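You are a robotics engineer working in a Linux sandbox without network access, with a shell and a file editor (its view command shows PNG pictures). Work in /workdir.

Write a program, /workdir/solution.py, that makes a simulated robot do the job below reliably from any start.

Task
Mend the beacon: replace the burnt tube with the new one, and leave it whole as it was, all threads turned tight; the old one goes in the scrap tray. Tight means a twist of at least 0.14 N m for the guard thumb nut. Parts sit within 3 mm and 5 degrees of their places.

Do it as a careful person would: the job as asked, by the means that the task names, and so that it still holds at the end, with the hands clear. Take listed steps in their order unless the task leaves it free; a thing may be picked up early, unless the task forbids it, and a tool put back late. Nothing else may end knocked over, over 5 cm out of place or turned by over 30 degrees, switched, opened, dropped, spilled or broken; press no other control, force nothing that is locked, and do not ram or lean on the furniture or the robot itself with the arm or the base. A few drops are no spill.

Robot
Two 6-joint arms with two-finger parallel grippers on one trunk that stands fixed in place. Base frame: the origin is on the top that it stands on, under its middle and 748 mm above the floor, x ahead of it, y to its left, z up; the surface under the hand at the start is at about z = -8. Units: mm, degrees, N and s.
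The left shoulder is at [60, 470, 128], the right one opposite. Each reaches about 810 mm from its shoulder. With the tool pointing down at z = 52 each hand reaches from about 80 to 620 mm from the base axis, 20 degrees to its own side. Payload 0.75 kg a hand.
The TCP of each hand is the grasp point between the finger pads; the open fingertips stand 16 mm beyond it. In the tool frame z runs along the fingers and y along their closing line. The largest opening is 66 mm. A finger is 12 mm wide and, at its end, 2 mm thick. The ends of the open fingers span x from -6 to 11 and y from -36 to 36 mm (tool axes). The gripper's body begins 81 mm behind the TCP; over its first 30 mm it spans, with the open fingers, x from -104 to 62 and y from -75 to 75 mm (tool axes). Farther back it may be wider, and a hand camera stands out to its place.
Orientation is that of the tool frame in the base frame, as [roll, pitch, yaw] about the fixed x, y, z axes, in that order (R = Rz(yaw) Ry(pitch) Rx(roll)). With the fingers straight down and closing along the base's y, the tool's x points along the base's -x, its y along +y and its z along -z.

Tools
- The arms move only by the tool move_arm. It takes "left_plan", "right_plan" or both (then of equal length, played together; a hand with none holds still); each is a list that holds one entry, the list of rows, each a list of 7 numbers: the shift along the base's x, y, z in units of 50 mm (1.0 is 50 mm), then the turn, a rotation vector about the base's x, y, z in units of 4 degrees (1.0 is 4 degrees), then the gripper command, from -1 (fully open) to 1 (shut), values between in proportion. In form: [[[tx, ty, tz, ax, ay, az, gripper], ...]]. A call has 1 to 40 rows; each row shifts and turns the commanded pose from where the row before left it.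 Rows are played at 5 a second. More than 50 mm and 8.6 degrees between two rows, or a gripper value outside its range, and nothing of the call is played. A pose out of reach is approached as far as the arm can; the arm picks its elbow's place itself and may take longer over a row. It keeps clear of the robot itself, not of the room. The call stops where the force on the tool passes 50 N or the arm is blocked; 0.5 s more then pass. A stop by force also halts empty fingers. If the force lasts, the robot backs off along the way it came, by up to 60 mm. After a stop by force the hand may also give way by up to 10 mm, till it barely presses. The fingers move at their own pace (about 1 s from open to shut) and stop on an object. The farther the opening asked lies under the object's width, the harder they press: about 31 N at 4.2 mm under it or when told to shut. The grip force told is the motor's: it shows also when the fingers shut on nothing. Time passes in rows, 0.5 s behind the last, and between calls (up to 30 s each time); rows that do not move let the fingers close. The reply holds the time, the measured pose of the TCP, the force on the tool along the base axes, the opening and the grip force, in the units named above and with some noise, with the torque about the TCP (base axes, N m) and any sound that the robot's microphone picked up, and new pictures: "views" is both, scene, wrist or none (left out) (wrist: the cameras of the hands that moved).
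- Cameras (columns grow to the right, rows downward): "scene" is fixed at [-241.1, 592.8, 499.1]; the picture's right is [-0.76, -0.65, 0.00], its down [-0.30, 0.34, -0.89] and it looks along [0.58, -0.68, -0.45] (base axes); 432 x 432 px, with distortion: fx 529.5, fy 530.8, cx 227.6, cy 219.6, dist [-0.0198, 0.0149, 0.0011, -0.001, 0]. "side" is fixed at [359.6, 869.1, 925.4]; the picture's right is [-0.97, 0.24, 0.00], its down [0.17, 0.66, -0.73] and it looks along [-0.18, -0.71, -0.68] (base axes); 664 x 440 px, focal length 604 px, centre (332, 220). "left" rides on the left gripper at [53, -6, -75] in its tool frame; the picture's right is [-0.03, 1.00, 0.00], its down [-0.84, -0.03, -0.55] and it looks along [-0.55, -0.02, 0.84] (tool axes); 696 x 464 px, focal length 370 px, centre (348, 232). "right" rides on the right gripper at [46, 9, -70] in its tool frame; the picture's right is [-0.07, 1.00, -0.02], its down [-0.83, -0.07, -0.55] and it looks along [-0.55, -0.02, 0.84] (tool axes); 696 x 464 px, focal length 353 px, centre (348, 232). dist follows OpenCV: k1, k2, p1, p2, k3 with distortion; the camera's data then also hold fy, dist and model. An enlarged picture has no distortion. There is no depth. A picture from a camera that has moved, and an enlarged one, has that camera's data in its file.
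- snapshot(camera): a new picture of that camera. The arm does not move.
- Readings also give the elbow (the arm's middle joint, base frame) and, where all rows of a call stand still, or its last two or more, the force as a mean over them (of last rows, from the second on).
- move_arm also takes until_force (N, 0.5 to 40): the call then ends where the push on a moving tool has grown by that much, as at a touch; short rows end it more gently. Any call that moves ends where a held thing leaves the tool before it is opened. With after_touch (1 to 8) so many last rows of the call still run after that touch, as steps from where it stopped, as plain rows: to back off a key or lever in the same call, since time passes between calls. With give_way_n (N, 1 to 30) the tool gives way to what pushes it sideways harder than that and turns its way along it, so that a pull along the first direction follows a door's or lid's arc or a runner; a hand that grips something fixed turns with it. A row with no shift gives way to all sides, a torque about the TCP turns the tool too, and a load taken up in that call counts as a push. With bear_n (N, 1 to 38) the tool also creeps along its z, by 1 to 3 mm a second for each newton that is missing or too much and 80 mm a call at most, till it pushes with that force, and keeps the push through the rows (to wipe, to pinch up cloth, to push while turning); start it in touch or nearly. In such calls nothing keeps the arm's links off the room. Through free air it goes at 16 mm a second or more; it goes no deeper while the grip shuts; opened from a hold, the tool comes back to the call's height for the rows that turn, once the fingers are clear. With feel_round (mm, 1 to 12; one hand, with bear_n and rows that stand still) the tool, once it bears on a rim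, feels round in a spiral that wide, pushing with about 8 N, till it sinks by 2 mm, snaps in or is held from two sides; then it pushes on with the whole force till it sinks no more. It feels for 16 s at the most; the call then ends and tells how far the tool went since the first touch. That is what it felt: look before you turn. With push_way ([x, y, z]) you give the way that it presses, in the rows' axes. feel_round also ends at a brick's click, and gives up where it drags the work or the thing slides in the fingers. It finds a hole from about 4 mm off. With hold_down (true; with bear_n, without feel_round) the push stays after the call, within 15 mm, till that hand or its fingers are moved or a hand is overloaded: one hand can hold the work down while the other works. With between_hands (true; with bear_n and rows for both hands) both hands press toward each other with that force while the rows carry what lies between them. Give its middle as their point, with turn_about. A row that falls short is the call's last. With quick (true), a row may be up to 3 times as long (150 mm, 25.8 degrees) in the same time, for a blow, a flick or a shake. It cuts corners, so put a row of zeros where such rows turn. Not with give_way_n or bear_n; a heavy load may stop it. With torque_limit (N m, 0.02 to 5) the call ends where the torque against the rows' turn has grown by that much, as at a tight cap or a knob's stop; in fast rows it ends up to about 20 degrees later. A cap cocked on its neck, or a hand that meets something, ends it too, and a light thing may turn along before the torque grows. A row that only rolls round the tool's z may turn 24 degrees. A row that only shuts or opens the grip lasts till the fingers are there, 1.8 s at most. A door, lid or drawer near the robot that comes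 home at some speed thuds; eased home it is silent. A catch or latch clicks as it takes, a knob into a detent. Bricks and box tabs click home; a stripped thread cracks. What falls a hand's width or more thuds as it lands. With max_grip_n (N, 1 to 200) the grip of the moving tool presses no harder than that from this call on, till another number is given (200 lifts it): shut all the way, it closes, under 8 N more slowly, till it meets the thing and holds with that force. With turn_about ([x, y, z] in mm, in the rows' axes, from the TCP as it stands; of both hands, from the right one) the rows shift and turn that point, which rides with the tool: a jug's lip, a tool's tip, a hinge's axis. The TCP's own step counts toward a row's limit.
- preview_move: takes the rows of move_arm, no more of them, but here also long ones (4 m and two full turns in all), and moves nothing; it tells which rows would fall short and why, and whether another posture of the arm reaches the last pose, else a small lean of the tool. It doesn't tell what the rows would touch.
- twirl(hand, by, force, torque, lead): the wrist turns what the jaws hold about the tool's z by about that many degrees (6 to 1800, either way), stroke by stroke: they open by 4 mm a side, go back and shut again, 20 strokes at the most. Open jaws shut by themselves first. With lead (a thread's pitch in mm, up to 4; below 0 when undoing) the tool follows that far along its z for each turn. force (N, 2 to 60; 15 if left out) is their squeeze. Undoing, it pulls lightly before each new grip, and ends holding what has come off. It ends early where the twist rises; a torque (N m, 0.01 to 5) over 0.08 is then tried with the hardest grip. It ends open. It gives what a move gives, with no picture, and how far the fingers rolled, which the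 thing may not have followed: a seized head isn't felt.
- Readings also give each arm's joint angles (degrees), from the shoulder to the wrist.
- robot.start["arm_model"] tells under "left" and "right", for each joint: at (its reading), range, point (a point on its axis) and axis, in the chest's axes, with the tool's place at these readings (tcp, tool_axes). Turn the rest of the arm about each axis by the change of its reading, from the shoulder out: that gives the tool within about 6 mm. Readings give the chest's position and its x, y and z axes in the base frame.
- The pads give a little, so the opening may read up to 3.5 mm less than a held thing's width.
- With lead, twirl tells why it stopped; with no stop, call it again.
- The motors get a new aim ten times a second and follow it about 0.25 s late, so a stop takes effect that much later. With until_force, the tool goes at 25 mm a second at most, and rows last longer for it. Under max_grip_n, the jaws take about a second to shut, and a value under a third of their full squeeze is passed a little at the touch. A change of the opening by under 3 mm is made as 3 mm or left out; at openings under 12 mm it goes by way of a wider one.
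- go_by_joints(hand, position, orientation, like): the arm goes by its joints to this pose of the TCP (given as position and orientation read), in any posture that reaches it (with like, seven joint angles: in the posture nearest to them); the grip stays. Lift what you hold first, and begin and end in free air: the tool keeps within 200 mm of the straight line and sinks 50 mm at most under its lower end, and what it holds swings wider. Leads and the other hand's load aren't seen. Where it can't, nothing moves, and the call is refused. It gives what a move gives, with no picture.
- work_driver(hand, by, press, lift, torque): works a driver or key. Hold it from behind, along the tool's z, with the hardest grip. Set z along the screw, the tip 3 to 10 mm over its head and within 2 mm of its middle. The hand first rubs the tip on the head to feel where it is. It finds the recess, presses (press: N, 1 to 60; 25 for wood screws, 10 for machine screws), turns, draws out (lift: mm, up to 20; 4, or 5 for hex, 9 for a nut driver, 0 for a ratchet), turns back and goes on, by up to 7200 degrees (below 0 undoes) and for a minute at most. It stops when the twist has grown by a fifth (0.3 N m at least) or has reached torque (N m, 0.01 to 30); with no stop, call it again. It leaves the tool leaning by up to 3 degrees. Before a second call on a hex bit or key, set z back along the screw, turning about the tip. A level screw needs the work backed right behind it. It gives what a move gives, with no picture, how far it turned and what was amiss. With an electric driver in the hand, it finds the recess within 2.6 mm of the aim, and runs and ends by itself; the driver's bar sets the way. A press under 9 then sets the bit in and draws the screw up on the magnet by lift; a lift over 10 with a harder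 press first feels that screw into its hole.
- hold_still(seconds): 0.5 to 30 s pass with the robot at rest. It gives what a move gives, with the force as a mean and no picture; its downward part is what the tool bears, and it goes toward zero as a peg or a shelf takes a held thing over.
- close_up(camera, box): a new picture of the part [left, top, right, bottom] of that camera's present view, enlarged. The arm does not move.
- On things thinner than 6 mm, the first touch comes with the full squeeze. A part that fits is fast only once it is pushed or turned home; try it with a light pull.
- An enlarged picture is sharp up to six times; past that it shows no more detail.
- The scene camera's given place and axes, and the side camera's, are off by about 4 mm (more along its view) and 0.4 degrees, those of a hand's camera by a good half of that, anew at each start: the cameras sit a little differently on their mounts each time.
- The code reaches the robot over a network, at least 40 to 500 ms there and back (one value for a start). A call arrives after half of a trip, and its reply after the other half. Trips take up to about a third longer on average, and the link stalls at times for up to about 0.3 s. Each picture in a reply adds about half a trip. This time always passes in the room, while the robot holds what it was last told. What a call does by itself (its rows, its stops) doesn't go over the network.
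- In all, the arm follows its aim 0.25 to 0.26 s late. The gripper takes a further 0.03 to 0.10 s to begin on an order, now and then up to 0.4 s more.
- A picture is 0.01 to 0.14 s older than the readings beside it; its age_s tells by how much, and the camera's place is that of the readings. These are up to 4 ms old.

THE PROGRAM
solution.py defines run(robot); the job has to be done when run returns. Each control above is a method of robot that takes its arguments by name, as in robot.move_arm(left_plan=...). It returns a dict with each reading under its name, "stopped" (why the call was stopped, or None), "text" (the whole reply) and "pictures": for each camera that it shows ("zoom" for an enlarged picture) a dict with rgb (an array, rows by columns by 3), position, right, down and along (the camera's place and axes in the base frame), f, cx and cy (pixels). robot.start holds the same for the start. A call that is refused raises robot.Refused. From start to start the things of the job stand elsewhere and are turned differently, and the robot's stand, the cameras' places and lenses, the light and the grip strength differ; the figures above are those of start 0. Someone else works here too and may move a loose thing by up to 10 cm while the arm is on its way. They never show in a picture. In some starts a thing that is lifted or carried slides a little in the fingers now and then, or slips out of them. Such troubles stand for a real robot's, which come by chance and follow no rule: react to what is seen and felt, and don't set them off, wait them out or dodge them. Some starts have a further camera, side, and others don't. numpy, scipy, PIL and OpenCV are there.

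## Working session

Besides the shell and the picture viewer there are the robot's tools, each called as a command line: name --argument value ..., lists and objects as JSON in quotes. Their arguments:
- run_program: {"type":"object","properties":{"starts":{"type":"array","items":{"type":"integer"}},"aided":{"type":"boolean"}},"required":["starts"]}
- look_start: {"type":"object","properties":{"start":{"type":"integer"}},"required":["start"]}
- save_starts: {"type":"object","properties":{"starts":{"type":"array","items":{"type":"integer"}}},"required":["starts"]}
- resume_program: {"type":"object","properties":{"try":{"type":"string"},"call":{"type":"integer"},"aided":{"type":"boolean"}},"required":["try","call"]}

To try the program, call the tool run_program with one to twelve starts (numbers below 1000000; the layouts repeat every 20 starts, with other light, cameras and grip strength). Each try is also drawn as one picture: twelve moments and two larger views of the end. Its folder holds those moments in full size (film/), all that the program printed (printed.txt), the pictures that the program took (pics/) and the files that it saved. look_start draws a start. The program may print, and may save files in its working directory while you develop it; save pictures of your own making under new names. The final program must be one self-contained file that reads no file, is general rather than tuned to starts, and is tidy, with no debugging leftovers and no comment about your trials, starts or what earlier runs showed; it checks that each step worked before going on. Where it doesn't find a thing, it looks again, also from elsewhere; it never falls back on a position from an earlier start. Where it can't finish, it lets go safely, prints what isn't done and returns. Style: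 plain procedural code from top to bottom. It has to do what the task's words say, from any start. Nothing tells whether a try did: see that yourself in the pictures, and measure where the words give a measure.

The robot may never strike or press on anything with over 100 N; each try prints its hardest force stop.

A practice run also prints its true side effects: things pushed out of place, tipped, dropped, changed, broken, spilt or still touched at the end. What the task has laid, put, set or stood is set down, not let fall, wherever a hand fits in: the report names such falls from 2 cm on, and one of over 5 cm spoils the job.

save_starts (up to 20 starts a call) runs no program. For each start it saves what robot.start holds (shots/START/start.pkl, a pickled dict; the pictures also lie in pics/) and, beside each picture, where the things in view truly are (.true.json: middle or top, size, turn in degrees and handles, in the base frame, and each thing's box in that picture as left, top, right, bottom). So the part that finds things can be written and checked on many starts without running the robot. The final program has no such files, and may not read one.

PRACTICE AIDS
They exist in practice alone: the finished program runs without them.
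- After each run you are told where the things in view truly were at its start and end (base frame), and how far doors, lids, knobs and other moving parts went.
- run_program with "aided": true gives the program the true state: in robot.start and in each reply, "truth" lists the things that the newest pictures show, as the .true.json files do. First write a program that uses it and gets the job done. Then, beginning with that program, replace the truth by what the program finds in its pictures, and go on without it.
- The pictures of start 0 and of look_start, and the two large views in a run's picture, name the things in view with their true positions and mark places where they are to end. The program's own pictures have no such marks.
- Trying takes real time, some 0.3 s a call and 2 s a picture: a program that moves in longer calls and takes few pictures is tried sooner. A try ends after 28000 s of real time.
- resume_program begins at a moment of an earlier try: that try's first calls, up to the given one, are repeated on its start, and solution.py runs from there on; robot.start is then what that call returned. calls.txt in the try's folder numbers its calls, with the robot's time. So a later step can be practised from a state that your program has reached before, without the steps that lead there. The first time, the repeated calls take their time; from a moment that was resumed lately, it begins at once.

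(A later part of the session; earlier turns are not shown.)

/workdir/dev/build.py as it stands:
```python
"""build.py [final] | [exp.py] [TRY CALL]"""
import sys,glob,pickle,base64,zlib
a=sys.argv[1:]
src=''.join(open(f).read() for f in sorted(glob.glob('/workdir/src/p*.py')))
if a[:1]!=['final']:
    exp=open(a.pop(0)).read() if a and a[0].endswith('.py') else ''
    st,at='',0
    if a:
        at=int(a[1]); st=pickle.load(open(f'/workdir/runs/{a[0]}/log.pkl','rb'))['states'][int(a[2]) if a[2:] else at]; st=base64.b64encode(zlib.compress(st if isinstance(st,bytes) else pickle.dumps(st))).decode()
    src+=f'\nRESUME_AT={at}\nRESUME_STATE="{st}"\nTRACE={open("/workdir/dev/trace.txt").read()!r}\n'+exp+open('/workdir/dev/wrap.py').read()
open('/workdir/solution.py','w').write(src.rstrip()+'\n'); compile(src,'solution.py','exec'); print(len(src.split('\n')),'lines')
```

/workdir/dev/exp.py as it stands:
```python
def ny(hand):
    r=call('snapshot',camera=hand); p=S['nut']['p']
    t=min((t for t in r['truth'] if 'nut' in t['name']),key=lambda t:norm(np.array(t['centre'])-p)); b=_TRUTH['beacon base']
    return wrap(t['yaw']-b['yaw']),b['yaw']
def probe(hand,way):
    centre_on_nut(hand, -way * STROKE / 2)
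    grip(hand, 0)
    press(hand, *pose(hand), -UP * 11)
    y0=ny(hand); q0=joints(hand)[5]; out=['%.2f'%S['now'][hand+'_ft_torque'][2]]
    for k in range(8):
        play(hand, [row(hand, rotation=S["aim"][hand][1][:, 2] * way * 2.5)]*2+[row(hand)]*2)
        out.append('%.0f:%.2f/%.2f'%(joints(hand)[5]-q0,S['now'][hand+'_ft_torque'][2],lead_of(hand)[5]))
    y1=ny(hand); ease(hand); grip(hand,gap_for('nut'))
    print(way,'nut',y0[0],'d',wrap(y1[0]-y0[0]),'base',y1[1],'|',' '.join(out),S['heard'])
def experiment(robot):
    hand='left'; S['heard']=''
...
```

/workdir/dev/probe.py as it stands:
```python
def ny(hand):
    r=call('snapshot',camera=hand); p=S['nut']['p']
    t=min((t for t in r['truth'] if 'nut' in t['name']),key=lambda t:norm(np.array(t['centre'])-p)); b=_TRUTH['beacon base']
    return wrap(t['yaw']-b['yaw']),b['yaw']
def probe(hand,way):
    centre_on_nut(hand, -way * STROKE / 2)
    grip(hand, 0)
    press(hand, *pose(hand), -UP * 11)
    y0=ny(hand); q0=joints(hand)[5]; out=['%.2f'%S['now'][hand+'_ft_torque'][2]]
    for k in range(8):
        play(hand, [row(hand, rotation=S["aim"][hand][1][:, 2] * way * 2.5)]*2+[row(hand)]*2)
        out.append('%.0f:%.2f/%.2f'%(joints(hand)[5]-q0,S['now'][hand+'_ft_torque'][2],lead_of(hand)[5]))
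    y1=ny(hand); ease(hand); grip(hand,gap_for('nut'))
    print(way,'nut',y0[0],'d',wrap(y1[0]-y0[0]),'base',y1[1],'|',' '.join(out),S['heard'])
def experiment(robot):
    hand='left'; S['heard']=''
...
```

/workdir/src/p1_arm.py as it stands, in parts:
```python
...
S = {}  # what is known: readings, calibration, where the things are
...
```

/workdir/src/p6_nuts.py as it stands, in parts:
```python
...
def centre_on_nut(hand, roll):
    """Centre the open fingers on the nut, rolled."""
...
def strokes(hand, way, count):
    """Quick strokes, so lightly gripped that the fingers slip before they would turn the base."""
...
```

resume_program --try "036_start24" --call 130 --aided true

```text
start 24: the program ran to its end; ended at 551 s after 278 calls; force stops 0; side effects: beacon guard is still touched; beacon nut was turned back after it was tightened; picture: runs/042_start24/film.png
truly, at the start (base frame, mm): beacon base middle [151.0, 179.0, 25.0], turned -29.0 degrees; new tube middle [265.0, 234.0, 12.0], turned -110.0 degrees; amber dome middle [151.0, 179.0, 68.0], turned -29.0 degrees; wire guard middle [151.0, 179.0, 81.0], turned -29.0 degrees; guard thumb nut middle [100.0, 207.0, 46.0], turned -173.0 degrees; guard thumb nut middle [202.0, 150.0, 46.0], turned 95.0 degrees; scrap top [354.0, -195.0, 1.0], turned -94.0 degrees; fuse bin middle [355.0, 619.0, 58.0], turned -77.0 degrees; spare tube holder middle [247.0, 396.0, 7.0], turned -123.0 degrees; alarm clock middle [662.0, -427.0, 71.0], turned -59.0 degrees; scrap tray middle [354.0, -195.0, 15.0], turned -94.0 degrees; leaflet middle [463.0, 181.0, 126.0], turned -75.0 degrees
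truly, at the end (base frame, mm): beacon base middle [152.0, 174.0, 25.0], turned -33.0 degrees; new tube middle [103.0, -87.0, 27.0], turned 49.0 degrees; amber dome middle [151.0, 175.0, 68.0], turned -32.0 degrees; wire guard middle [152.0, 172.0, 81.0], turned -33.0 degrees; guard thumb nut middle [103.0, 206.0, 46.0], turned -177.0 degrees; guard thumb nut middle [201.0, 142.0, 46.0], turned -170.0 degrees; scrap top [354.0, -195.0, 1.0], turned -94.0 degrees; leaflet middle [463.0, 181.0, 126.0], turned -75.0 degrees; spare tube holder middle [247.0, 396.0, 7.0], turned -123.0 degrees; scrap tray middle [354.0, -195.0, 15.0], turned -94.0 degrees
-1 nut 137.0 d 40.0 base -29.0 | 0.01 -5:-0.09/-0.37 -10:-0.10/-0.28 -14:-0.05/-0.45 -19:-0.05/-0.49 -25:-0.03/-0.10 -30:-0.05/-0.03 -35:-0.05/-0.10 -40:-0.09/0.37 
-1 nut -179.0 d 41.0 base -29.0 | 0.05 -5:-0.06/-0.34 -9:-0.02/-0.67 -15:-0.06/-0.51 -20:-0.06/-0.06 -25:-0.07/-0.49 -30:-0.06/0.02 -35:-0.10/-0.27 -40:-0.05/-0.23 
-1 nut -133.0 d 40.0 base -29.0 | 0.08 -5:-0.05/-0.55 -10:-0.05/-0.20 -15:-0.04/0.05 -20:-0.04/0.11 -25:-0.04/-0.22 -30:-0.06/-0.13 -35:-0.04/-0.21 -40:-0.07/0.14 
1 nut -94.0 d -40.0 base -28.0 | -0.02 4:0.06/0.70 9:0.12/0.88 14:0.10/0.68 20:0.12/0.48 25:0.10/0.61 30:0.13/0.62 35:0.11/0.40 40:0.16/0.35 
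1 nut -136.0 d -40.0 base -28.0 | -0.06 5:0.07/0.82 10:0.06/0.81 15:0.07/0.53 20:0.10/0.44 25:0.06/0.48 30:0.04/0.63 35:0.10/0.19 40:0.08/0.08 
1 nut -180.0 d -40.0 base -29.0 | 0.00 4:0.15/0.53 9:0.09/0.71 15:0.08/0.36 19:0.12/0.69 25:0.12/0.18 30:0.09/0.30 34:0.10/0.46 40:0.12/0.16 
1 nut 135.0 d -40.0 base -29.0 | -0.01 5:-0.01/-0.07 10:0.03/0.17 15:0.13/0.35 20:0.09/-0.09 25:0.08/0.34 29:0.15/0.44 35:0.10/0.35 40:0.11/0.17 
1 nut 90.0 d -39.0 base -30.0 | -0.05 5:0.11/0.41 10:0.09/0.10 15:0.08/0.21 20:0.10/0.29 25:0.15/0.14 30:0.12/0.36 34:0.13/0.61 40:0.17/0.41 
1 nut 45.0 d -40.0 base -31.0 | -0.01 4:0.09/0.86 9:0.08/0.42 14:0.12/0.70 19:0.15/0.47 24:0.14/0.45 29:0.15/0.72 34:0.16/0.34 40:0.16/0.07 
1 nut -2.0 d -39.0 base -31.0 | 0.01 4:0.12/0.75 10:0.06/0.10 14:0.09/0.65 20:0.08/0.20 25:0.10/0.44 30:0.20/0.37 34:0.17/0.74 39:0.11/0.69 
1 nut -47.0 d -39.0 base -31.0 | -0.04 5:0.03/0.42 9:0.10/0.58 14:0.07/0.66 20:0.09/0.22 24:0.13/0.62 30:0.13/0.23 34:0.17/0.77 39:0.19/0.72 
1 nut -90.0 d -40.0 base -32.0 | 0.00 4:0.10/0.42 10:0.08/0.34 14:0.06/0.48 19:0.12/0.57 24:0.18/0.56 29:0.12/0.44 34:0.24/0.59 40:0.15/0.31 
1 nut -135.0 d -40.0 base -32.0 | -0.01 4:0.08/0.53 9:0.06/0.69 14:0.08/0.82 20:0.09/0.20 25:0.25/0.38 30:0.13/0.35 35:0.16/0.15 39:0.17/0.62 
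1 nut -179.0 d -40.0 base -33.0 | -0.02 5:0.10/0.63 10:0.09/0.64 15:0.07/0.59 20:0.12/0.34 25:0.09/0.60 30:0.10/0.35 35:0.09/0.57 40:0.12/0.34 
-1 nut 140.0 d 39.0 base -33.0 | 0.01 -5:-0.04/-0.31 -9:-0.04/-0.59 -14:-0.07/-0.75 -19:-0.07/-0.64 -25:-0.08/-0.50 -30:-0.05/-0.43 -35:-0.07/-0.11 -40:-0.03/-0.29 
-1 nut -177.0 d 40.0 base -33.0 | 0.04 -5:-0.08/-0.61 -9:-0.07/-0.71 -15:-0.06/-0.47 -20:-0.06/-0.23 -25:-0.05/-0.24 -30:-0.08/-0.50 -35:-0.09/-0.20 -40:-0.06/-0.22
```

```bash
cd /workdir && python - <<'E'
s=open('dev/exp.py').read()
s=s[:s.index('def experiment')]+'''def experiment(robot):
    hand='left'; S['heard']=''
    centre_on_nut(hand,-20); print(strokes(hand,1,6)); centre_on_nut(hand,-20); print(strokes(hand,1,2))
    for way in [1]*12+[-1]*4: probe(hand,way)
'''
open('dev/exp.py','w').write(s)
E
cp dev/exp.py dev/probe.py; python dev/build.py dev/exp.py 036_start24 130
```

```text
2097 lines
```

resume_program --try "036_start24" --call 130 --aided true

```text
start 24: the program ran to its end; ended at 569 s after 286 calls; force stops 0; side effects: beacon guard is still touched; beacon nut was turned back after it was tightened; picture: runs/043_start24/film.png
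truly, at the start (base frame, mm): beacon base middle [151.0, 179.0, 25.0], turned -29.0 degrees; new tube middle [265.0, 234.0, 12.0], turned -110.0 degrees; amber dome middle [151.0, 179.0, 68.0], turned -29.0 degrees; wire guard middle [151.0, 179.0, 81.0], turned -29.0 degrees; guard thumb nut middle [100.0, 207.0, 46.0], turned -173.0 degrees; guard thumb nut middle [202.0, 150.0, 46.0], turned 95.0 degrees; scrap top [354.0, -195.0, 1.0], turned -94.0 degrees; fuse bin middle [355.0, 619.0, 58.0], turned -77.0 degrees; spare tube holder middle [247.0, 396.0, 7.0], turned -123.0 degrees; alarm clock middle [662.0, -427.0, 71.0], turned -59.0 degrees; scrap tray middle [354.0, -195.0, 15.0], turned -94.0 degrees; leaflet middle [463.0, 181.0, 126.0], turned -75.0 degrees
truly, at the end (base frame, mm): beacon base middle [153.0, 175.0, 25.0], turned -32.0 degrees; new tube middle [103.0, -87.0, 27.0], turned 49.0 degrees; amber dome middle [152.0, 176.0, 68.0], turned -32.0 degrees; wire guard middle [153.0, 174.0, 81.0], turned -32.0 degrees; guard thumb nut middle [103.0, 206.0, 46.0], turned -176.0 degrees; guard thumb nut middle [202.0, 144.0, 45.0], turned -9.0 degrees; scrap top [354.0, -195.0, 1.0], turned -94.0 degrees; leaflet middle [463.0, 181.0, 126.0], turned -75.0 degrees; spare tube holder middle [247.0, 396.0, 7.0], turned -123.0 degrees; scrap tray middle [354.0, -195.0, 15.0], turned -94.0 degrees


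1 nut -138.0 d -40.0 base -29.0 | -0.01 4:0.07/0.63 9:0.04/0.65 15:0.12/0.44 19:0.08/0.72 25:0.13/0.21 30:0.08/0.38 35:0.07/0.43 40:0.12/0.29 
1 nut -180.0 d -41.0 base -29.0 | 0.04 5:0.08/0.26 10:0.10/0.34 15:0.03/0.24 19:0.07/0.51 24:0.10/0.54 29:0.09/0.71 35:0.10/0.01 40:0.06/0.30 
1 nut 134.0 d -40.0 base -29.0 | -0.05 4:0.06/0.62 10:0.07/0.42 14:0.08/0.72 20:0.09/0.40 25:0.13/0.41 30:0.11/0.37 35:0.12/0.60 40:0.13/0.45 
1 nut 89.0 d -39.0 base -30.0 | -0.04 5:0.04/0.20 10:0.07/0.38 14:0.07/0.73 19:0.08/0.53 25:0.12/0.36 29:0.11/0.54 35:0.12/0.25 39:0.13/0.62 
1 nut 44.0 d -39.0 base -30.0 | -0.06 5:0.08/0.39 10:0.09/0.22 14:0.09/0.50 20:0.09/0.21 24:0.12/0.76 29:0.17/0.74 35:0.16/0.36 39:0.12/0.43 
1 nut 2.0 d -40.0 base -30.0 | 0.03 5:0.15/0.78 9:0.12/0.89 15:0.14/0.38 20:0.21/0.58 25:0.11/0.22 30:0.21/0.44 35:0.18/0.31 40:0.27/0.76 
1 nut -38.0 d -38.0 base -31.0 | 0.10 5:0.20/0.56 9:0.14/0.70 14:0.23/0.70 19:0.20/0.62 25:0.23/0.58 30:0.33/0.44 35:0.27/0.52 40:0.28/0.37 
1 nut -77.0 d -4.0 base -31.0 | 0.09 5:0.25/0.37 10:0.23/0.33 14:0.21/0.61 20:0.14/0.16 25:0.11/-0.03 30:0.15/0.16 34:0.26/0.46 39:0.37/0.63 
1 nut -82.0 d -14.0 base -31.0 | 0.09 4:0.21/0.75 9:0.26/0.69 14:0.25/0.80 19:0.23/0.66 24:0.28/0.90 29:0.24/0.45 35:0.15/0.23 40:0.08/0.11 
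1 nut -95.0 d -17.0 base -32.0 | -0.07 4:0.16/0.57 9:0.23/0.59 14:0.22/0.94 19:0.33/0.87 24:0.27/0.52 29:0.23/0.52 34:0.33/0.84 39:0.31/0.08 
1 nut -112.0 d -4.0 base -32.0 | 0.02 4:0.25/0.66 9:0.10/0.66 15:0.08/0.31 20:0.08/0.21 24:0.27/0.85 29:0.34/0.62 34:0.35/0.71 39:0.34/0.47 
1 nut -116.0 d -3.0 base -33.0 | 0.07 5:0.22/0.38 10:0.22/0.21 15:0.08/0.07 19:0.09/0.55 25:0.11/0.33 29:0.29/0.66 34:0.35/0.64 39:0.32/0.60 
-1 nut -119.0 d 25.0 base -33.0 | 0.09 -5:-0.01/-0.61 -10:-0.13/-0.62 -14:-0.19/-0.81 -19:-0.21/-0.90 -25:-0.17/-0.51 -30:-0.24/-0.60 -35:-0.17/-0.55 -40:-0.16/-0.60 
-1 nut -93.0 d 38.0 base -33.0 | -0.05 -4:-0.16/-0.74 -9:-0.10/-0.80 -15:-0.14/-0.46 -19:-0.18/-0.59 -25:-0.13/-0.32 -29:-0.14/-0.69 -35:-0.18/-0.43 -40:-0.11/-0.48 
-1 nut -55.0 d 38.0 base -32.0 | -0.02 -5:-0.14/-0.59 -10:-0.12/-0.60 -15:-0.12/-0.40 -20:-0.09/-0.17 -25:-0.18/-0.40 -29:-0.20/-0.72 -34:-0.16/-0.66 -40:-0.19/-0.58 
-1 nut -16.0 d 39.0 base -32.0 | 0.13 -4:-0.14/-0.90 -10:-0.11/-0.60 -14:-0.07/-0.61 -20:-0.08/-0.49 -24:-0.09/-0.80 -30:-0.13/-0.42 -35:-0.07/-0.50 -40:-0.14/-0.47
```

```bash
cd /workdir && ls src dev && wc -l src/* && cat src/p1*
```

```text
dev:
a.py
a1.py
a2.py
a3.py
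bt.py
build.py
cmd.py
e_survey.py
ed.py
ex16.py
exp.py
fake.py
fb.py
fing.py
ft.py
geo.py
jl.py
jump.py
kin.py
kin2.py
ks.py
ks2.py
lay.py
lg.py
lib.py
lib0.py
m0.png
m1.png
mont.py
motion.py
ms.py
nt.py
nutT.py
ov.py
pl.py
probe.py
pv.py
rect.py
sag.py
sag2.py
sfm.py
sfm16.pkl
sfm2.pkl
src_034
src_036
st.py
st2.py
stiff.py
t.png
t1.py
t2.png
t2.py
t3.py
t4.py
t5.py
tile.py
trace.txt
undef.py
vision.py
wrap.py

src:
p1_arm.py
p2_shapes.py
p3_vision.py
p4_table.py
p5_parts.py
p6_nuts.py
p7_tube.py
p8_run.py
  323 src/p1_arm.py
  131 src/p2_shapes.py
  222 src/p3_vision.py
  233 src/p4_table.py
  520 src/p5_parts.py
  209 src/p6_nuts.py
  292 src/p7_tube.py
   66 src/p8_run.py
 1996 total
"""Mend the beacon: take it apart, change the tube and put it together again.

Lengths are in mm, angles in degrees. A pose is a point p and a rotation R.
Things are measured by fitting their outlines to the hand cameras' pictures.
"""
import cv2
import numpy as np
from scipy import ndimage
from scipy.spatial import ConvexHull
from scipy.spatial.transform import Rotation

S = {}  # what is known: readings, calibration, where the things are
HANDS = ("left", "right")
UP = np.array([0.0, 0.0, 1.0])


class Slipped(Exception):
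    """A part is not between the fingers any more."""


# ---------------------------------------------------------------- geometry

def norm(v):
    return np.linalg.norm(v, axis=-1)


def unit(v):
    return v / np.maximum(1e-9, norm(v))[..., None]


def turn(vector):
    return cv2.Rodrigues(np.radians(np.array(vector, float)))[0]


def turn_vector(R):
    return Rotation.from_matrix(R).as_rotvec(degrees=True)


def yawed(angle):
    return turn(UP * angle)


def heading(v):
    return np.degrees(np.arctan2(v[1], v[0]))


def tilt(R):
    return np.degrees(np.arccos(np.clip(R[2, 2], -1, 1)))


def wrap(angle):
    return (angle + 180) % 360 - 180


def leaning(angle, towards):
    """The turn that tips an upright thing's top towards a heading."""
    return turn(yawed(towards)[:, 1] * angle)


def down(yaw, lean=0):
    """Fingers down, the camera towards yaw, the hand leaning to the camera's side."""
    return yawed(yaw) @ turn([0, lean, 0]) @ np.diag([1.0, -1.0, -1.0])


# -------------------------------------------------------------------- arms

SHOULDER = {"left": np.array([60.0, 470, 128]), "right": np.array([60.0, -470, 128])}
UPPER_ARM, FOREARM, WRIST_TO_TCP = 305.9, 300.0, 199.75
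JOINT_LOW = {"left": [-150, -20, 26, -130, 20, -167],
             "right": [-150, -3, 26, -130, 20, -167]}  # a wall stands behind the right arm
JOINT_HIGH = [150, 77, 158, 130, 120, 167]
PLAY = np.outer([-1, 1], [0.25, 0.55, 0.38, 0.12, 0.12, 0.25])  # leads that overcome friction
SAG = np.array([0, 2.2, 1.7, 1.7, 1.7, 0]) / 1000  # degrees per mm of lever
STIFFNESS = np.array([1.4, 3.9, 3.8, 0.87, 1.5, 0.45])  # N m per degree
MOST_PUSH = 4.9  # a motor that aims farther beyond its joint counts as blocked
DROOP = np.array([0, 0, 0, 0.55, 0.2, 0])
TIP = np.array([3.3, 0, 16])  # midway between the fingertips, tool frame


def chain(hand, q):
    """The tool's pose at the joint angles q, with each joint's axis and pivot."""
    waist = yawed(q[0])
    upper = waist @ turn([0, q[1], 0])
    fore = upper @ turn([0, q[2], 0])
    rolled = fore @ yawed(q[3])
    R = rolled @ turn([0, q[4], 0]) @ yawed(q[5])
    elbow = SHOULDER[hand] + upper[:, 2] * UPPER_ARM
    wrist = elbow + fore[:, 2] * FOREARM
    axes = np.array([UP, waist[:, 1], waist[:, 1], fore[:, 2], rolled[:, 1], R[:, 2]])
    pivots = np.array([SHOULDER[hand], SHOULDER[hand], elbow, wrist, wrist, wrist])
    return wrist + R[:, 2] * WRIST_TO_TCP, R, axes, pivots


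def solve(hand, p, R):
    """The joint angles that give a pose."""
    w = p - R[:, 2] * WRIST_TO_TCP - SHOULDER[hand]
    cosine = (w @ w - UPPER_ARM ** 2 - FOREARM ** 2) / (2 * UPPER_ARM * FOREARM)
    bend = np.arccos(np.clip(cosine, -1, 1))
    lift = heading([w[2], norm(w[:2])]) - heading(
        [UPPER_ARM + FOREARM * np.cos(bend), FOREARM * np.sin(bend)])
    M = (yawed(heading(w)) @ turn([0, lift + np.degrees(bend), 0])).T @ R
    return np.array([heading(w), lift, np.degrees(bend), heading(M[:, 2]), tilt(M),
                     heading([-M[2, 0], M[2, 1]])])


def read_pose(hand):
    R = Rotation.from_euler("xyz", S["now"][hand + "_orientation"], degrees=True)
    return np.array(S["now"][hand + "_position"], float), R.as_matrix()


def droop(hand, q):
    """How far the hand's weight bends the wrist beyond what its motors read."""
    _, R, axes, _ = chain(hand, q)
    return DROOP * (axes[:, 1] * R[0, 2] - axes[:, 0] * R[1, 2])


def sag(hand, q):
    """How far the motors have to aim beyond q to bear the arm's weight."""
    p, _, axes, pivots = chain(hand, q)
    return SAG * np.cross(axes, p - pivots)[:, 2]


def corrected(hand, read, errors):
    """The true pose for a read one.

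    errors: six joint offsets, the arm's shift, the camera's shift and its turn.
    """
    q = solve(hand, *read)
    p, R = chain(hand, q + errors[:6] + droop(hand, q))[:2]
    return p + errors[6:9], R


def pose(hand):
    return corrected(hand, read_pose(hand), S["errors"][hand])


def joints(hand):
    return solve(hand, *read_pose(hand))


def joints_for(hand, p, R):
    errors = S["errors"][hand]
    q = solve(hand, p - errors[6:9], R) - errors[:6]
    return q - droop(hand, q)


def overreach(hand, p, R):
    """The vector by which a pose is too far from the shoulder."""
    wrist = p - R[:, 2] * WRIST_TO_TCP - SHOULDER[hand]
    return unit(wrist) * max(0, norm(wrist) - 597)


def strain(hand, p, R):
    """How far a pose lies outside the arm's easy reach; 0 inside it."""
    q = joints_for(hand, p, R)
    arm = np.linspace(SHOULDER[hand], p - R[:, 2] * WRIST_TO_TCP, 25)
    by_mast = max(0, 78 - norm(arm[:, :2] - [-10, 0]).min())
    return abs(q - np.clip(q, JOINT_LOW[hand], JOINT_HIGH)).sum() + norm(overreach(hand, p, R)) + by_mast


def opening(hand):
    return S["now"][hand + "_width"]


def call(control, **arguments):
    reply = getattr(S["robot"], control)(**arguments)
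    S["now"] = {**S["now"], **reply}
    S["heard"] += str(reply.get("heard", ""))
    return reply


def row(hand, shift=(0, 0, 0), rotation=(0, 0, 0), width=None):
    width = S["width"][hand] if width is None else width
    return np.r_[np.divide(shift, 50), np.divide(rotation, 4), np.clip(1 - width / 33, -1, 1)].tolist()


def lead_of(hand):
    """How far each motor aims beyond what bears the arm's weight."""
    q = joints(hand)
    return wrap(solve(hand, *S["aim"][hand]) - q - sag(hand, q))


def aim_with(hand, lead):
    q = joints(hand)
    return chain(hand, q + sag(hand, q) + lead)[:2]


def mend_aim(hand, lead):
    """With nothing in the way a motor leads by no more than its friction; the rest is an error of tracking."""
    bounds = S["play"][hand]
    drift = bounds.mean(0) - np.clip(bounds.mean(0), -0.25, 0.25)
    S["aim"][hand], S["play"][hand] = aim_with(hand, np.clip(lead, *bounds) - drift), bounds - drift


def play(hand, rows, **options):
    """Play rows and keep track of the motors' aim; tell why the rows were stopped, if they were."""
    for i in range(0, len(rows), 40):
        reply = call("move_arm", **{hand + "_plan": [rows[i:i + 40]]}, **options)
        p, R = S["aim"][hand]
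        for played in np.array(rows[i:i + 40]):
            p, R = p + 50 * played[:3], turn(4 * played[3:6]) @ R
        stopped = reply["stopped"] or "out of reach" * ("out of reach" in reply["text"])
        S["aim"][hand] = p, R
        for arm in HANDS if reply["stopped"] else [hand] * bool(stopped):  # its motors now aim at where it is
            mend_aim(arm, S["play"][arm].mean(0))
        watch_hold(hand)
        if stopped:
            return stopped
    return ""


def collided(stopped):
    return bool(stopped) and "left the tool" not in stopped and "out of reach" not in stopped


def grip(hand, width, force=200):
    S["width"][hand] = min(width, 66)
    play(hand, [row(hand)] * 2, max_grip_n=force)


def plan_rows(hand, goal, step, push=0):
    """Rows that lead straight to the joint angles goal, and the lead against friction at their end.

    push: how much farther the motors are to aim in order to bear on something.
    """
    start, bounds = joints(hand), S["play"][hand]
    first, last = chain(hand, start)[0], chain(hand, goal)[0]
    excess = lead_of(hand)
    pushed = excess - np.clip(excess, *bounds)
    span = max(norm(last - first), norm(chain(hand, goal + push)[0] - chain(hand, start + pushed)[0]))
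    count = int(span / step) + 1
    while True:
        rows, (p, R), q, lead = [], S["aim"][hand], start, excess - pushed
        for share in np.arange(1, count + 1) / count:
            next_q = solve(hand, first + (last - first) * share, chain(hand, start + (goal - start) * share)[1])
            q, lead = next_q, np.clip(lead + 12 * (wrap(next_q - q) + push), *bounds)
            aim = chain(hand, q + sag(hand, q) + lead + pushed + (push - pushed) * share)
            rows.append(row(hand, aim[0] - p, turn_vector(aim[1] @ R.T)))
            p, R = aim[:2]
        sizes = np.maximum(norm(np.array(rows)[:, :3]) / 0.98, norm(np.array(rows)[:, 3:6]) / 2.1)
        if sizes.max() < 1 or count > 200:
            return rows + [row(hand)] * int(sizes[-1] > 0.3), lead
        count = max(count + 1, int(count * np.median(sizes)))


def move(hand, p, R, step=30):
    """One straight move; how it falls short teaches the friction in each joint."""
    goal = joints_for(hand, p - overreach(hand, p, R), R)
    rows, lead = plan_rows(hand, goal, step)
    stopped = play(hand, rows)
    if not stopped:
        used = S["play"][hand] == lead
        learnt = S["play"][hand] + (used + 0.4 * used[::-1]) * wrap(goal - joints(hand))
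        low, high = np.clip(learnt, PLAY - PLAY[1] - 0.5, PLAY + PLAY[1] + 0.5)
        S["play"][hand] = np.array([np.minimum(low, high - 0.05), np.maximum(high, low + 0.05)])
    return stopped


def working_point(hand):
    """The point of the tool frame that has to be exact: the fingertips or the foot of their load."""
    return S["held"][hand]["p"] if hand in S["held"] else TIP


def miss(hand, p, R):
    at, now_R = pose(hand)
    return at - p + (now_R - R) @ working_point(hand)


def by_wrist(hand, p, R, most=2, way=UP):
    """The pose, tipped a little so that the wrist alone makes up for a small sideways miss."""
    (at, now_R), point, wrist = pose(hand), working_point(hand), -UP * WRIST_TO_TCP
    aside = at - p + (now_R - R) @ wrist
    aside -= way * (aside @ way)
    lever = R @ (wrist - point)
    tipped = turn(np.degrees(np.cross(lever, aside * (norm(aside) < most))) / (lever @ lever)) @ R
    return p + (R - tipped) @ point, tipped


def settle(hand, p, R, within=0.6, tries=6):
    """Move until the hand rests sideways within a tolerance of a pose."""
    for _ in range(tries):
        off = miss(hand, p, R)
        level = abs(off[2]) < max(1.5, 2.5 * within)
        if level and norm(off[:2]) < within and norm(turn_vector(R @ pose(hand)[1].T)) < 1.2:
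            return
        move(hand, *by_wrist(hand, p + UP * off[2] * level, R))


def lower(hand, p, R, step=5, way=-UP):
    """Creep along a line to p. Tell how far short the hand stayed on meeting something."""
    short, stalls, free = -miss(hand, p, R) @ way, 0, S["play"][hand]
    while short > 0.6 and stalls < 2:
        stride = min(step, short)
        stopped = move(hand, *by_wrist(hand, p - way * (short - stride), R, 5, way))
        left = -miss(hand, p, R) @ way
        stalls = 2 if collided(stopped) else stalls + 1 if short - left < 0.25 * stride else 0
        if short - left > 0.8 * stride:
            free = S["play"][hand]
        short = left
    S["play"][hand] = free
    return short


def press(hand, p, R, force, step=6):
    """Keep a pose against something while the fingertips bear on it with a force."""
    goal = joints_for(hand, p, R)
    at, now_R, axes, pivots = chain(hand, goal)
    push = np.cross(axes, at + now_R @ TIP - pivots) @ force / 1000 / STIFFNESS
    push /= max(1, abs(push).max() / MOST_PUSH)
    return play(hand, plan_rows(hand, goal, step, push)[0] + [row(hand)])


def ease(hand):
    """Take back the push that the motors have built up."""
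    (p, R), (slack_p, slack_R) = S["aim"][hand], aim_with(hand, S["play"][hand].mean(0))
    shift, rotation = slack_p - p, turn_vector(slack_R @ R.T)
    count = int(norm(shift) / 10 + norm(rotation) / 5) + 1
    play(hand, [row(hand, shift / count, rotation / count)] * count)


def rise(hand, by, step=30):
    p, R = pose(hand)
    move(hand, p + UP * by, R, step)
```

```bash
cd /workdir && cat src/p6* src/p8*
```

```text
# -------------------------------------------------------------- thumb nuts

STROKE = 40  # as far as the fingers can turn beside the guard
THREAD = 5.2  # how far a nut rises from tight to free
NUTS = {"first nut": STUDS[0], "second nut": STUDS[1]}


def nut_pose(nut):
    """The hand's pose on a nut, leaning a little away from the guard."""
    outward = heading(nut["R"][:, 0] * S["stud"])
    R = leaning(4.5, outward) @ down(outward + S["camera side"])
    return to_world(nut, UP * (GRIPS["nut"][0] + 4)) - R @ [0.3, 0, 12], R


def choose_stance(x):
    """Choose the hand for the nut at x, and whether its camera is to be outside or over the guard."""
    heights, efforts = height_map(but=["base"]), {}
    for side in (0, 180):
        S.update({"stud": x, "camera side": side})
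        p, R = nut_pose(seated("nut", x))
        poses = [(p + UP * 50, R), (p, R @ yawed(25)), (p, R @ yawed(-25))]
        for hand in HANDS:
            wound = max(0, abs(joints_for(hand, p, R)[5]) + 25 - JOINT_HIGH[5])
            efforts[hand, side] = 3 * (hand != S["main"]) + side / 45 + wound + sum(
                hardship(hand, heights, *pair, 30) for pair in poses)
    hand, S["camera side"] = min(efforts, key=efforts.get)
    return hand


def sight_nut(hand):
    """See where the nut is on its stud now. The base's place follows it."""
    view, base = look(hand), S["base"]
    nut = search(view, [dict(S["nut"], R=base["R"])], [15, 15, 0], [3, 3, 1.5, 0, 0, 0])
    if nut["match"] < 0.45:
        raise Slipped
    stud = np.array([S["stud"], 0, 0])
    block = dict(base, p=np.r_[nut["p"][:2], base["p"][2]], shape=([solid(BLOCK["points"] - stud)], []))
    cage = dict(base, shape=([lathe([(39, 0), (39, 75)])], []))
    block = search(view, spun(block, range(-18, 19, 3)), [0, 0, 0], [0.7, 0.7, 0.7, 0, 0, 3], [nut, cage])
    R = block["R"] if block["match"] > 0.4 else base["R"]
    S["base"] = S["things"]["base"] = dict(base, p=np.r_[nut["p"][:2], base["p"][2]] - R @ stud * S["size"], R=R)
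    S["nut"] = dict(nut, R=R)


def reach_nut(hand, nut):
    """Bring the fingers down from over the guard to either side of a nut, and feel its width."""
    take_turn(hand, gap_for("nut"))
    S["nut"] = dict(nut, R=S["base"]["R"])
    p, R = nut_pose(S["nut"])
    move(hand, p + UP * 60 + unit((p - S["base"]["p"]) * [1, 1, 0]) * 8, R)
    settle(hand, p + UP * 20, R, 2, 3)
    sight_nut(hand)
    if lower(hand, *nut_pose(S["nut"]), 7) > 3:
        raise Slipped
    grip(hand, 0)
    if not holds(hand, "nut"):
        raise Slipped
    S["light grip"] = opening(hand) - 0.6
    grip(hand, gap_for("nut"))


def centre_on_nut(hand, roll):
    """Centre the open fingers on the nut, rolled."""
    take_turn(hand, gap_for("nut"))
    sight_nut(hand)
    p, R = nut_pose(S["nut"])
    settle(hand, p, R @ yawed(roll), 1.2, 3)
    ease(hand)


def strokes(hand, way, count):
    """Quick strokes, so lightly gripped that the fingers slip before they would turn the base."""
    half = S["aim"][hand][1][:, 2] * way * STROKE / 2
    there = [row(hand, rotation=half * share, width=S["light grip"]) for share in (1, 1, 0)]
    back = [row(hand, rotation=-half * share) for share in (1, 1, 0)]
    stopped = play(hand, (there + back) * count, max_grip_n=200, quick=True, torque_limit=0.1)
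    if stopped:
        centre_on_nut(hand, -way * STROKE / 2)
    return stopped


def spin(hand, way):
    """Turn the nut on (way 1) or off (way -1) until it gets no farther; give how far it has come in all."""
    heights, progress, stopped = S["nut heights"], [], ""
    centre_on_nut(hand, -way * STROKE / 2)  # heights compare well only when seen from one side
    place = S["base"]["p"]
    for _ in range(40):
        centre_on_nut(hand, -way * STROKE / 2)
        heights.append(S["nut"]["p"][2])
        gone = way * (heights[0] - heights[-1])
        progress += [gone] * (not stopped)
        span = 2 if gone > THREAD - 0.8 else 4
        stalled = len(progress) > span and gone - progress[-1 - span] < 0.2 * span
        drags_base = way > 0 and gone > THREAD - 1.7 and norm(S["base"]["p"] - place) > 4
        if "torque" in stopped or stalled or drags_base:
            break
        place = S["base"]["p"]
        stopped = strokes(hand, way, 6)
    return gone


def wrench(hand, way, torque=0.6, angle=STROKE):
    """One slow stroke, bearing down so that the base stays put; give the angle that it took to reach the torque."""
    centre_on_nut(hand, -way * STROKE / 2)
    grip(hand, 0)
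    press(hand, *pose(hand), -UP * 11)
    roll, step = joints(hand)[5], S["aim"][hand][1][:, 2] * way * 2.5
    stopped = play(hand, [row(hand, rotation=step)] * round(angle / 2.5), torque_limit=torque)
    needed = abs(joints(hand)[5] - roll) if "torque" in stopped else np.inf
    if not stopped:
        ease(hand)
    grip(hand, gap_for("nut"))
    return needed


def tighten(hand):
    """Wrench until the nut takes a torque well over the one asked, hardly turning; tell whether it took it at all."""
    least = np.inf
    for torque in (0.24, 0.24, 0.24, 0.2, 0.17, 0.17):
        least = min(least, wrench(hand, 1, torque))
        if least < 16:
            break
    return least < np.inf


def base_stayed(view, rise):
    """Tell that the base has not come up with the nut."""
    base, held, x = S["base"], [carried(view["hand"])], S["stud"]
    tipped = base["R"] @ turn([0, -np.sign(x) * np.degrees(rise / 140), 0])
    lifted = dict(base, p=base["p"] + UP * rise * 80 / 140, R=tipped)
    return search(view, spun(base, (-4, 0, 4)), [6, 6, 0], [3, 3, 0.3, 0, 0, 3], held)["match"] > max(
        0.35, search(view, [lifted], [6, 6, 0], [3, 3, 0.3, 0.3, 0.3, 3], held)["match"])


def lift_nut(hand, name):
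    """Try with a light pull whether the nut comes off."""
    for way, count in ((1, 1), (-1, 2)):  # a turn back frees a nut that binds at the thread's end
        centre_on_nut(hand, -way * STROKE / 2)
        strokes(hand, way, count)
    centre_on_nut(hand, 0)
    grip(hand, 0, GRIPS["nut"][2])
    begin_hold(hand, name, S["nut"])
    p, R = pose(hand)
    if lower(hand, p + UP * 16, R, 4, UP) < 2 and base_stayed(look(hand), 16):
        return True
    lower(hand, p, R)
    ease(hand)
    del S["held"][hand]
    return False


def turn_off(hand, name, nut):
    """Unscrew a nut until it rises no more and lift it off; tell whether that worked."""
    reach_nut(hand, nut)
    set_fitted([part for part in S["fitted"] if part != ("nut", S["stud"])])
    risen = 0
    for attempt in range(6):
        if risen < 2.2:
            wrench(hand, -1)
        risen = spin(hand, -1)
        if risen < 2.2 and attempt < 2:
            S["light grip"] -= 0.4
        elif lift_nut(hand, name):
            return True
    let_go(hand, S["nut"])
    return False


def turn_tight(hand, nut):
    """Run a nut down its thread and tighten it; tell whether it is down and tight."""
    reach_nut(hand, nut)
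    for _ in range(6):
        run_down = spin(hand, 1) > THREAD - 1.7
        stiff = tighten(hand)
        if stiff and run_down:
            wrench(hand, 1, angle=15)  # makes up for the recoil of a stroke that was stopped
            break
        if stiff:  # it is cocked
            wrench(hand, -1)
            wrench(hand, -1)
        S["light grip"] -= 0.4
    let_go(hand, S["nut"])
    return stiff and run_down


def unscrew(name):
    S["nut heights"] = []
    take_off(choose_stance(NUTS[name]), name, NUTS[name], nut_pose, turn_off)


def screw_on(name):
    x = NUTS[name]
    for _ in range(4):
        hand = choose_stance(x)
        if name in S["things"]:
            put_on(hand, name, x, nut_pose)
            S["nut heights"] = []
        nut = sight_on_beacon(hand, "nut", x, nut_pose)
        try:
            if not nut:
                set_fitted(S["fitted"][:-1])
                S["things"][name] = resting("nut", seated("nut", x)["p"])[0][0]
            elif turn_tight(hand, nut):
                return
        except Slipped:
            let_go(hand, S["nut"])
    raise RuntimeError(f"the {name} could not be turned tight")


# ----------------------------------------------------------------- the job

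def look_round():
    views = take_bearings()
    tube, tray = sight_tube(views), sight_tray(views)
    if not tube or tray["match"] < 0.45:
        views += survey(60)
        tube, tray = sight_tube(views), sight_tray(views)
    if not tube or tray["match"] < 0.2:
        raise RuntimeError("the new tube or the scrap tray was not found")
    S["things"].update({"new tube": tube, "tray": tray})
    carve(views)
    for hand, towards in plan_pull().items():
        keep_clear(*pulling_pose(hand, towards), 56)


def uncover(name):
    take_off(S["main"], name)


def refit(name):
    put_on(S["main"], name)


def job():
    steps = [("find the parts", look_round), ("stand the new tube ready", stand_tube)]
    steps += [(f"take off the {name}", unscrew, name) for name in NUTS]
    steps += [(f"take off the {name}", uncover, name) for name in COVERS[::-1]]
    steps += [("put the burnt tube in the tray", scrap_tube)]
    steps += [(f"put on the {name}", refit, name) for name in ("new tube", *COVERS)]
    steps += [(f"turn the {name} tight", screw_on, name) for name in NUTS]
    return steps


def withdraw():
    """Set down whatever is still held and take both hands away."""
    for hand in sorted(HANDS, key=lambda hand: hand not in S["held"]) if "fixed" in S else ():
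        try:
            if hand in S["held"]:
                set_down(hand, standing_place(hand) if S["held"][hand]["kind"] == "tube" else parking_place(hand))
            go_home(hand)
        except (RuntimeError, Slipped, S["robot"].Refused):
            print(f"The {hand} hand could not be put away.")


def work(steps):
    for i, (_, step, *arguments) in enumerate(steps):
        try:
            step(*arguments)
        except (RuntimeError, S["robot"].Refused) as trouble:
            print(f"Stopped: {trouble}. Not done: " + "; ".join(left[0] for left in steps[i:]))
            break
    withdraw()


def run(robot):
    S.clear()
    S.update({"robot": robot, "now": robot.start, "size": 1.0, "things": {}, "held": {}, "heard": "",
              "table hue": {}, "ceiling": np.full(GRID.shape[:2], 999.0),
              "errors": {hand: np.zeros(15) for hand in HANDS},
              "play": dict.fromkeys(HANDS, PLAY), "width": dict.fromkeys(HANDS, 66),
              "fitted": [(kind, 0) for kind in ("tube", *COVERS)] + [("nut", x) for x in STUDS]})
    S["aim"] = {hand: (read_pose(hand)[0] + UP * 6, down(180)) for hand in HANDS}
    work(job())
```

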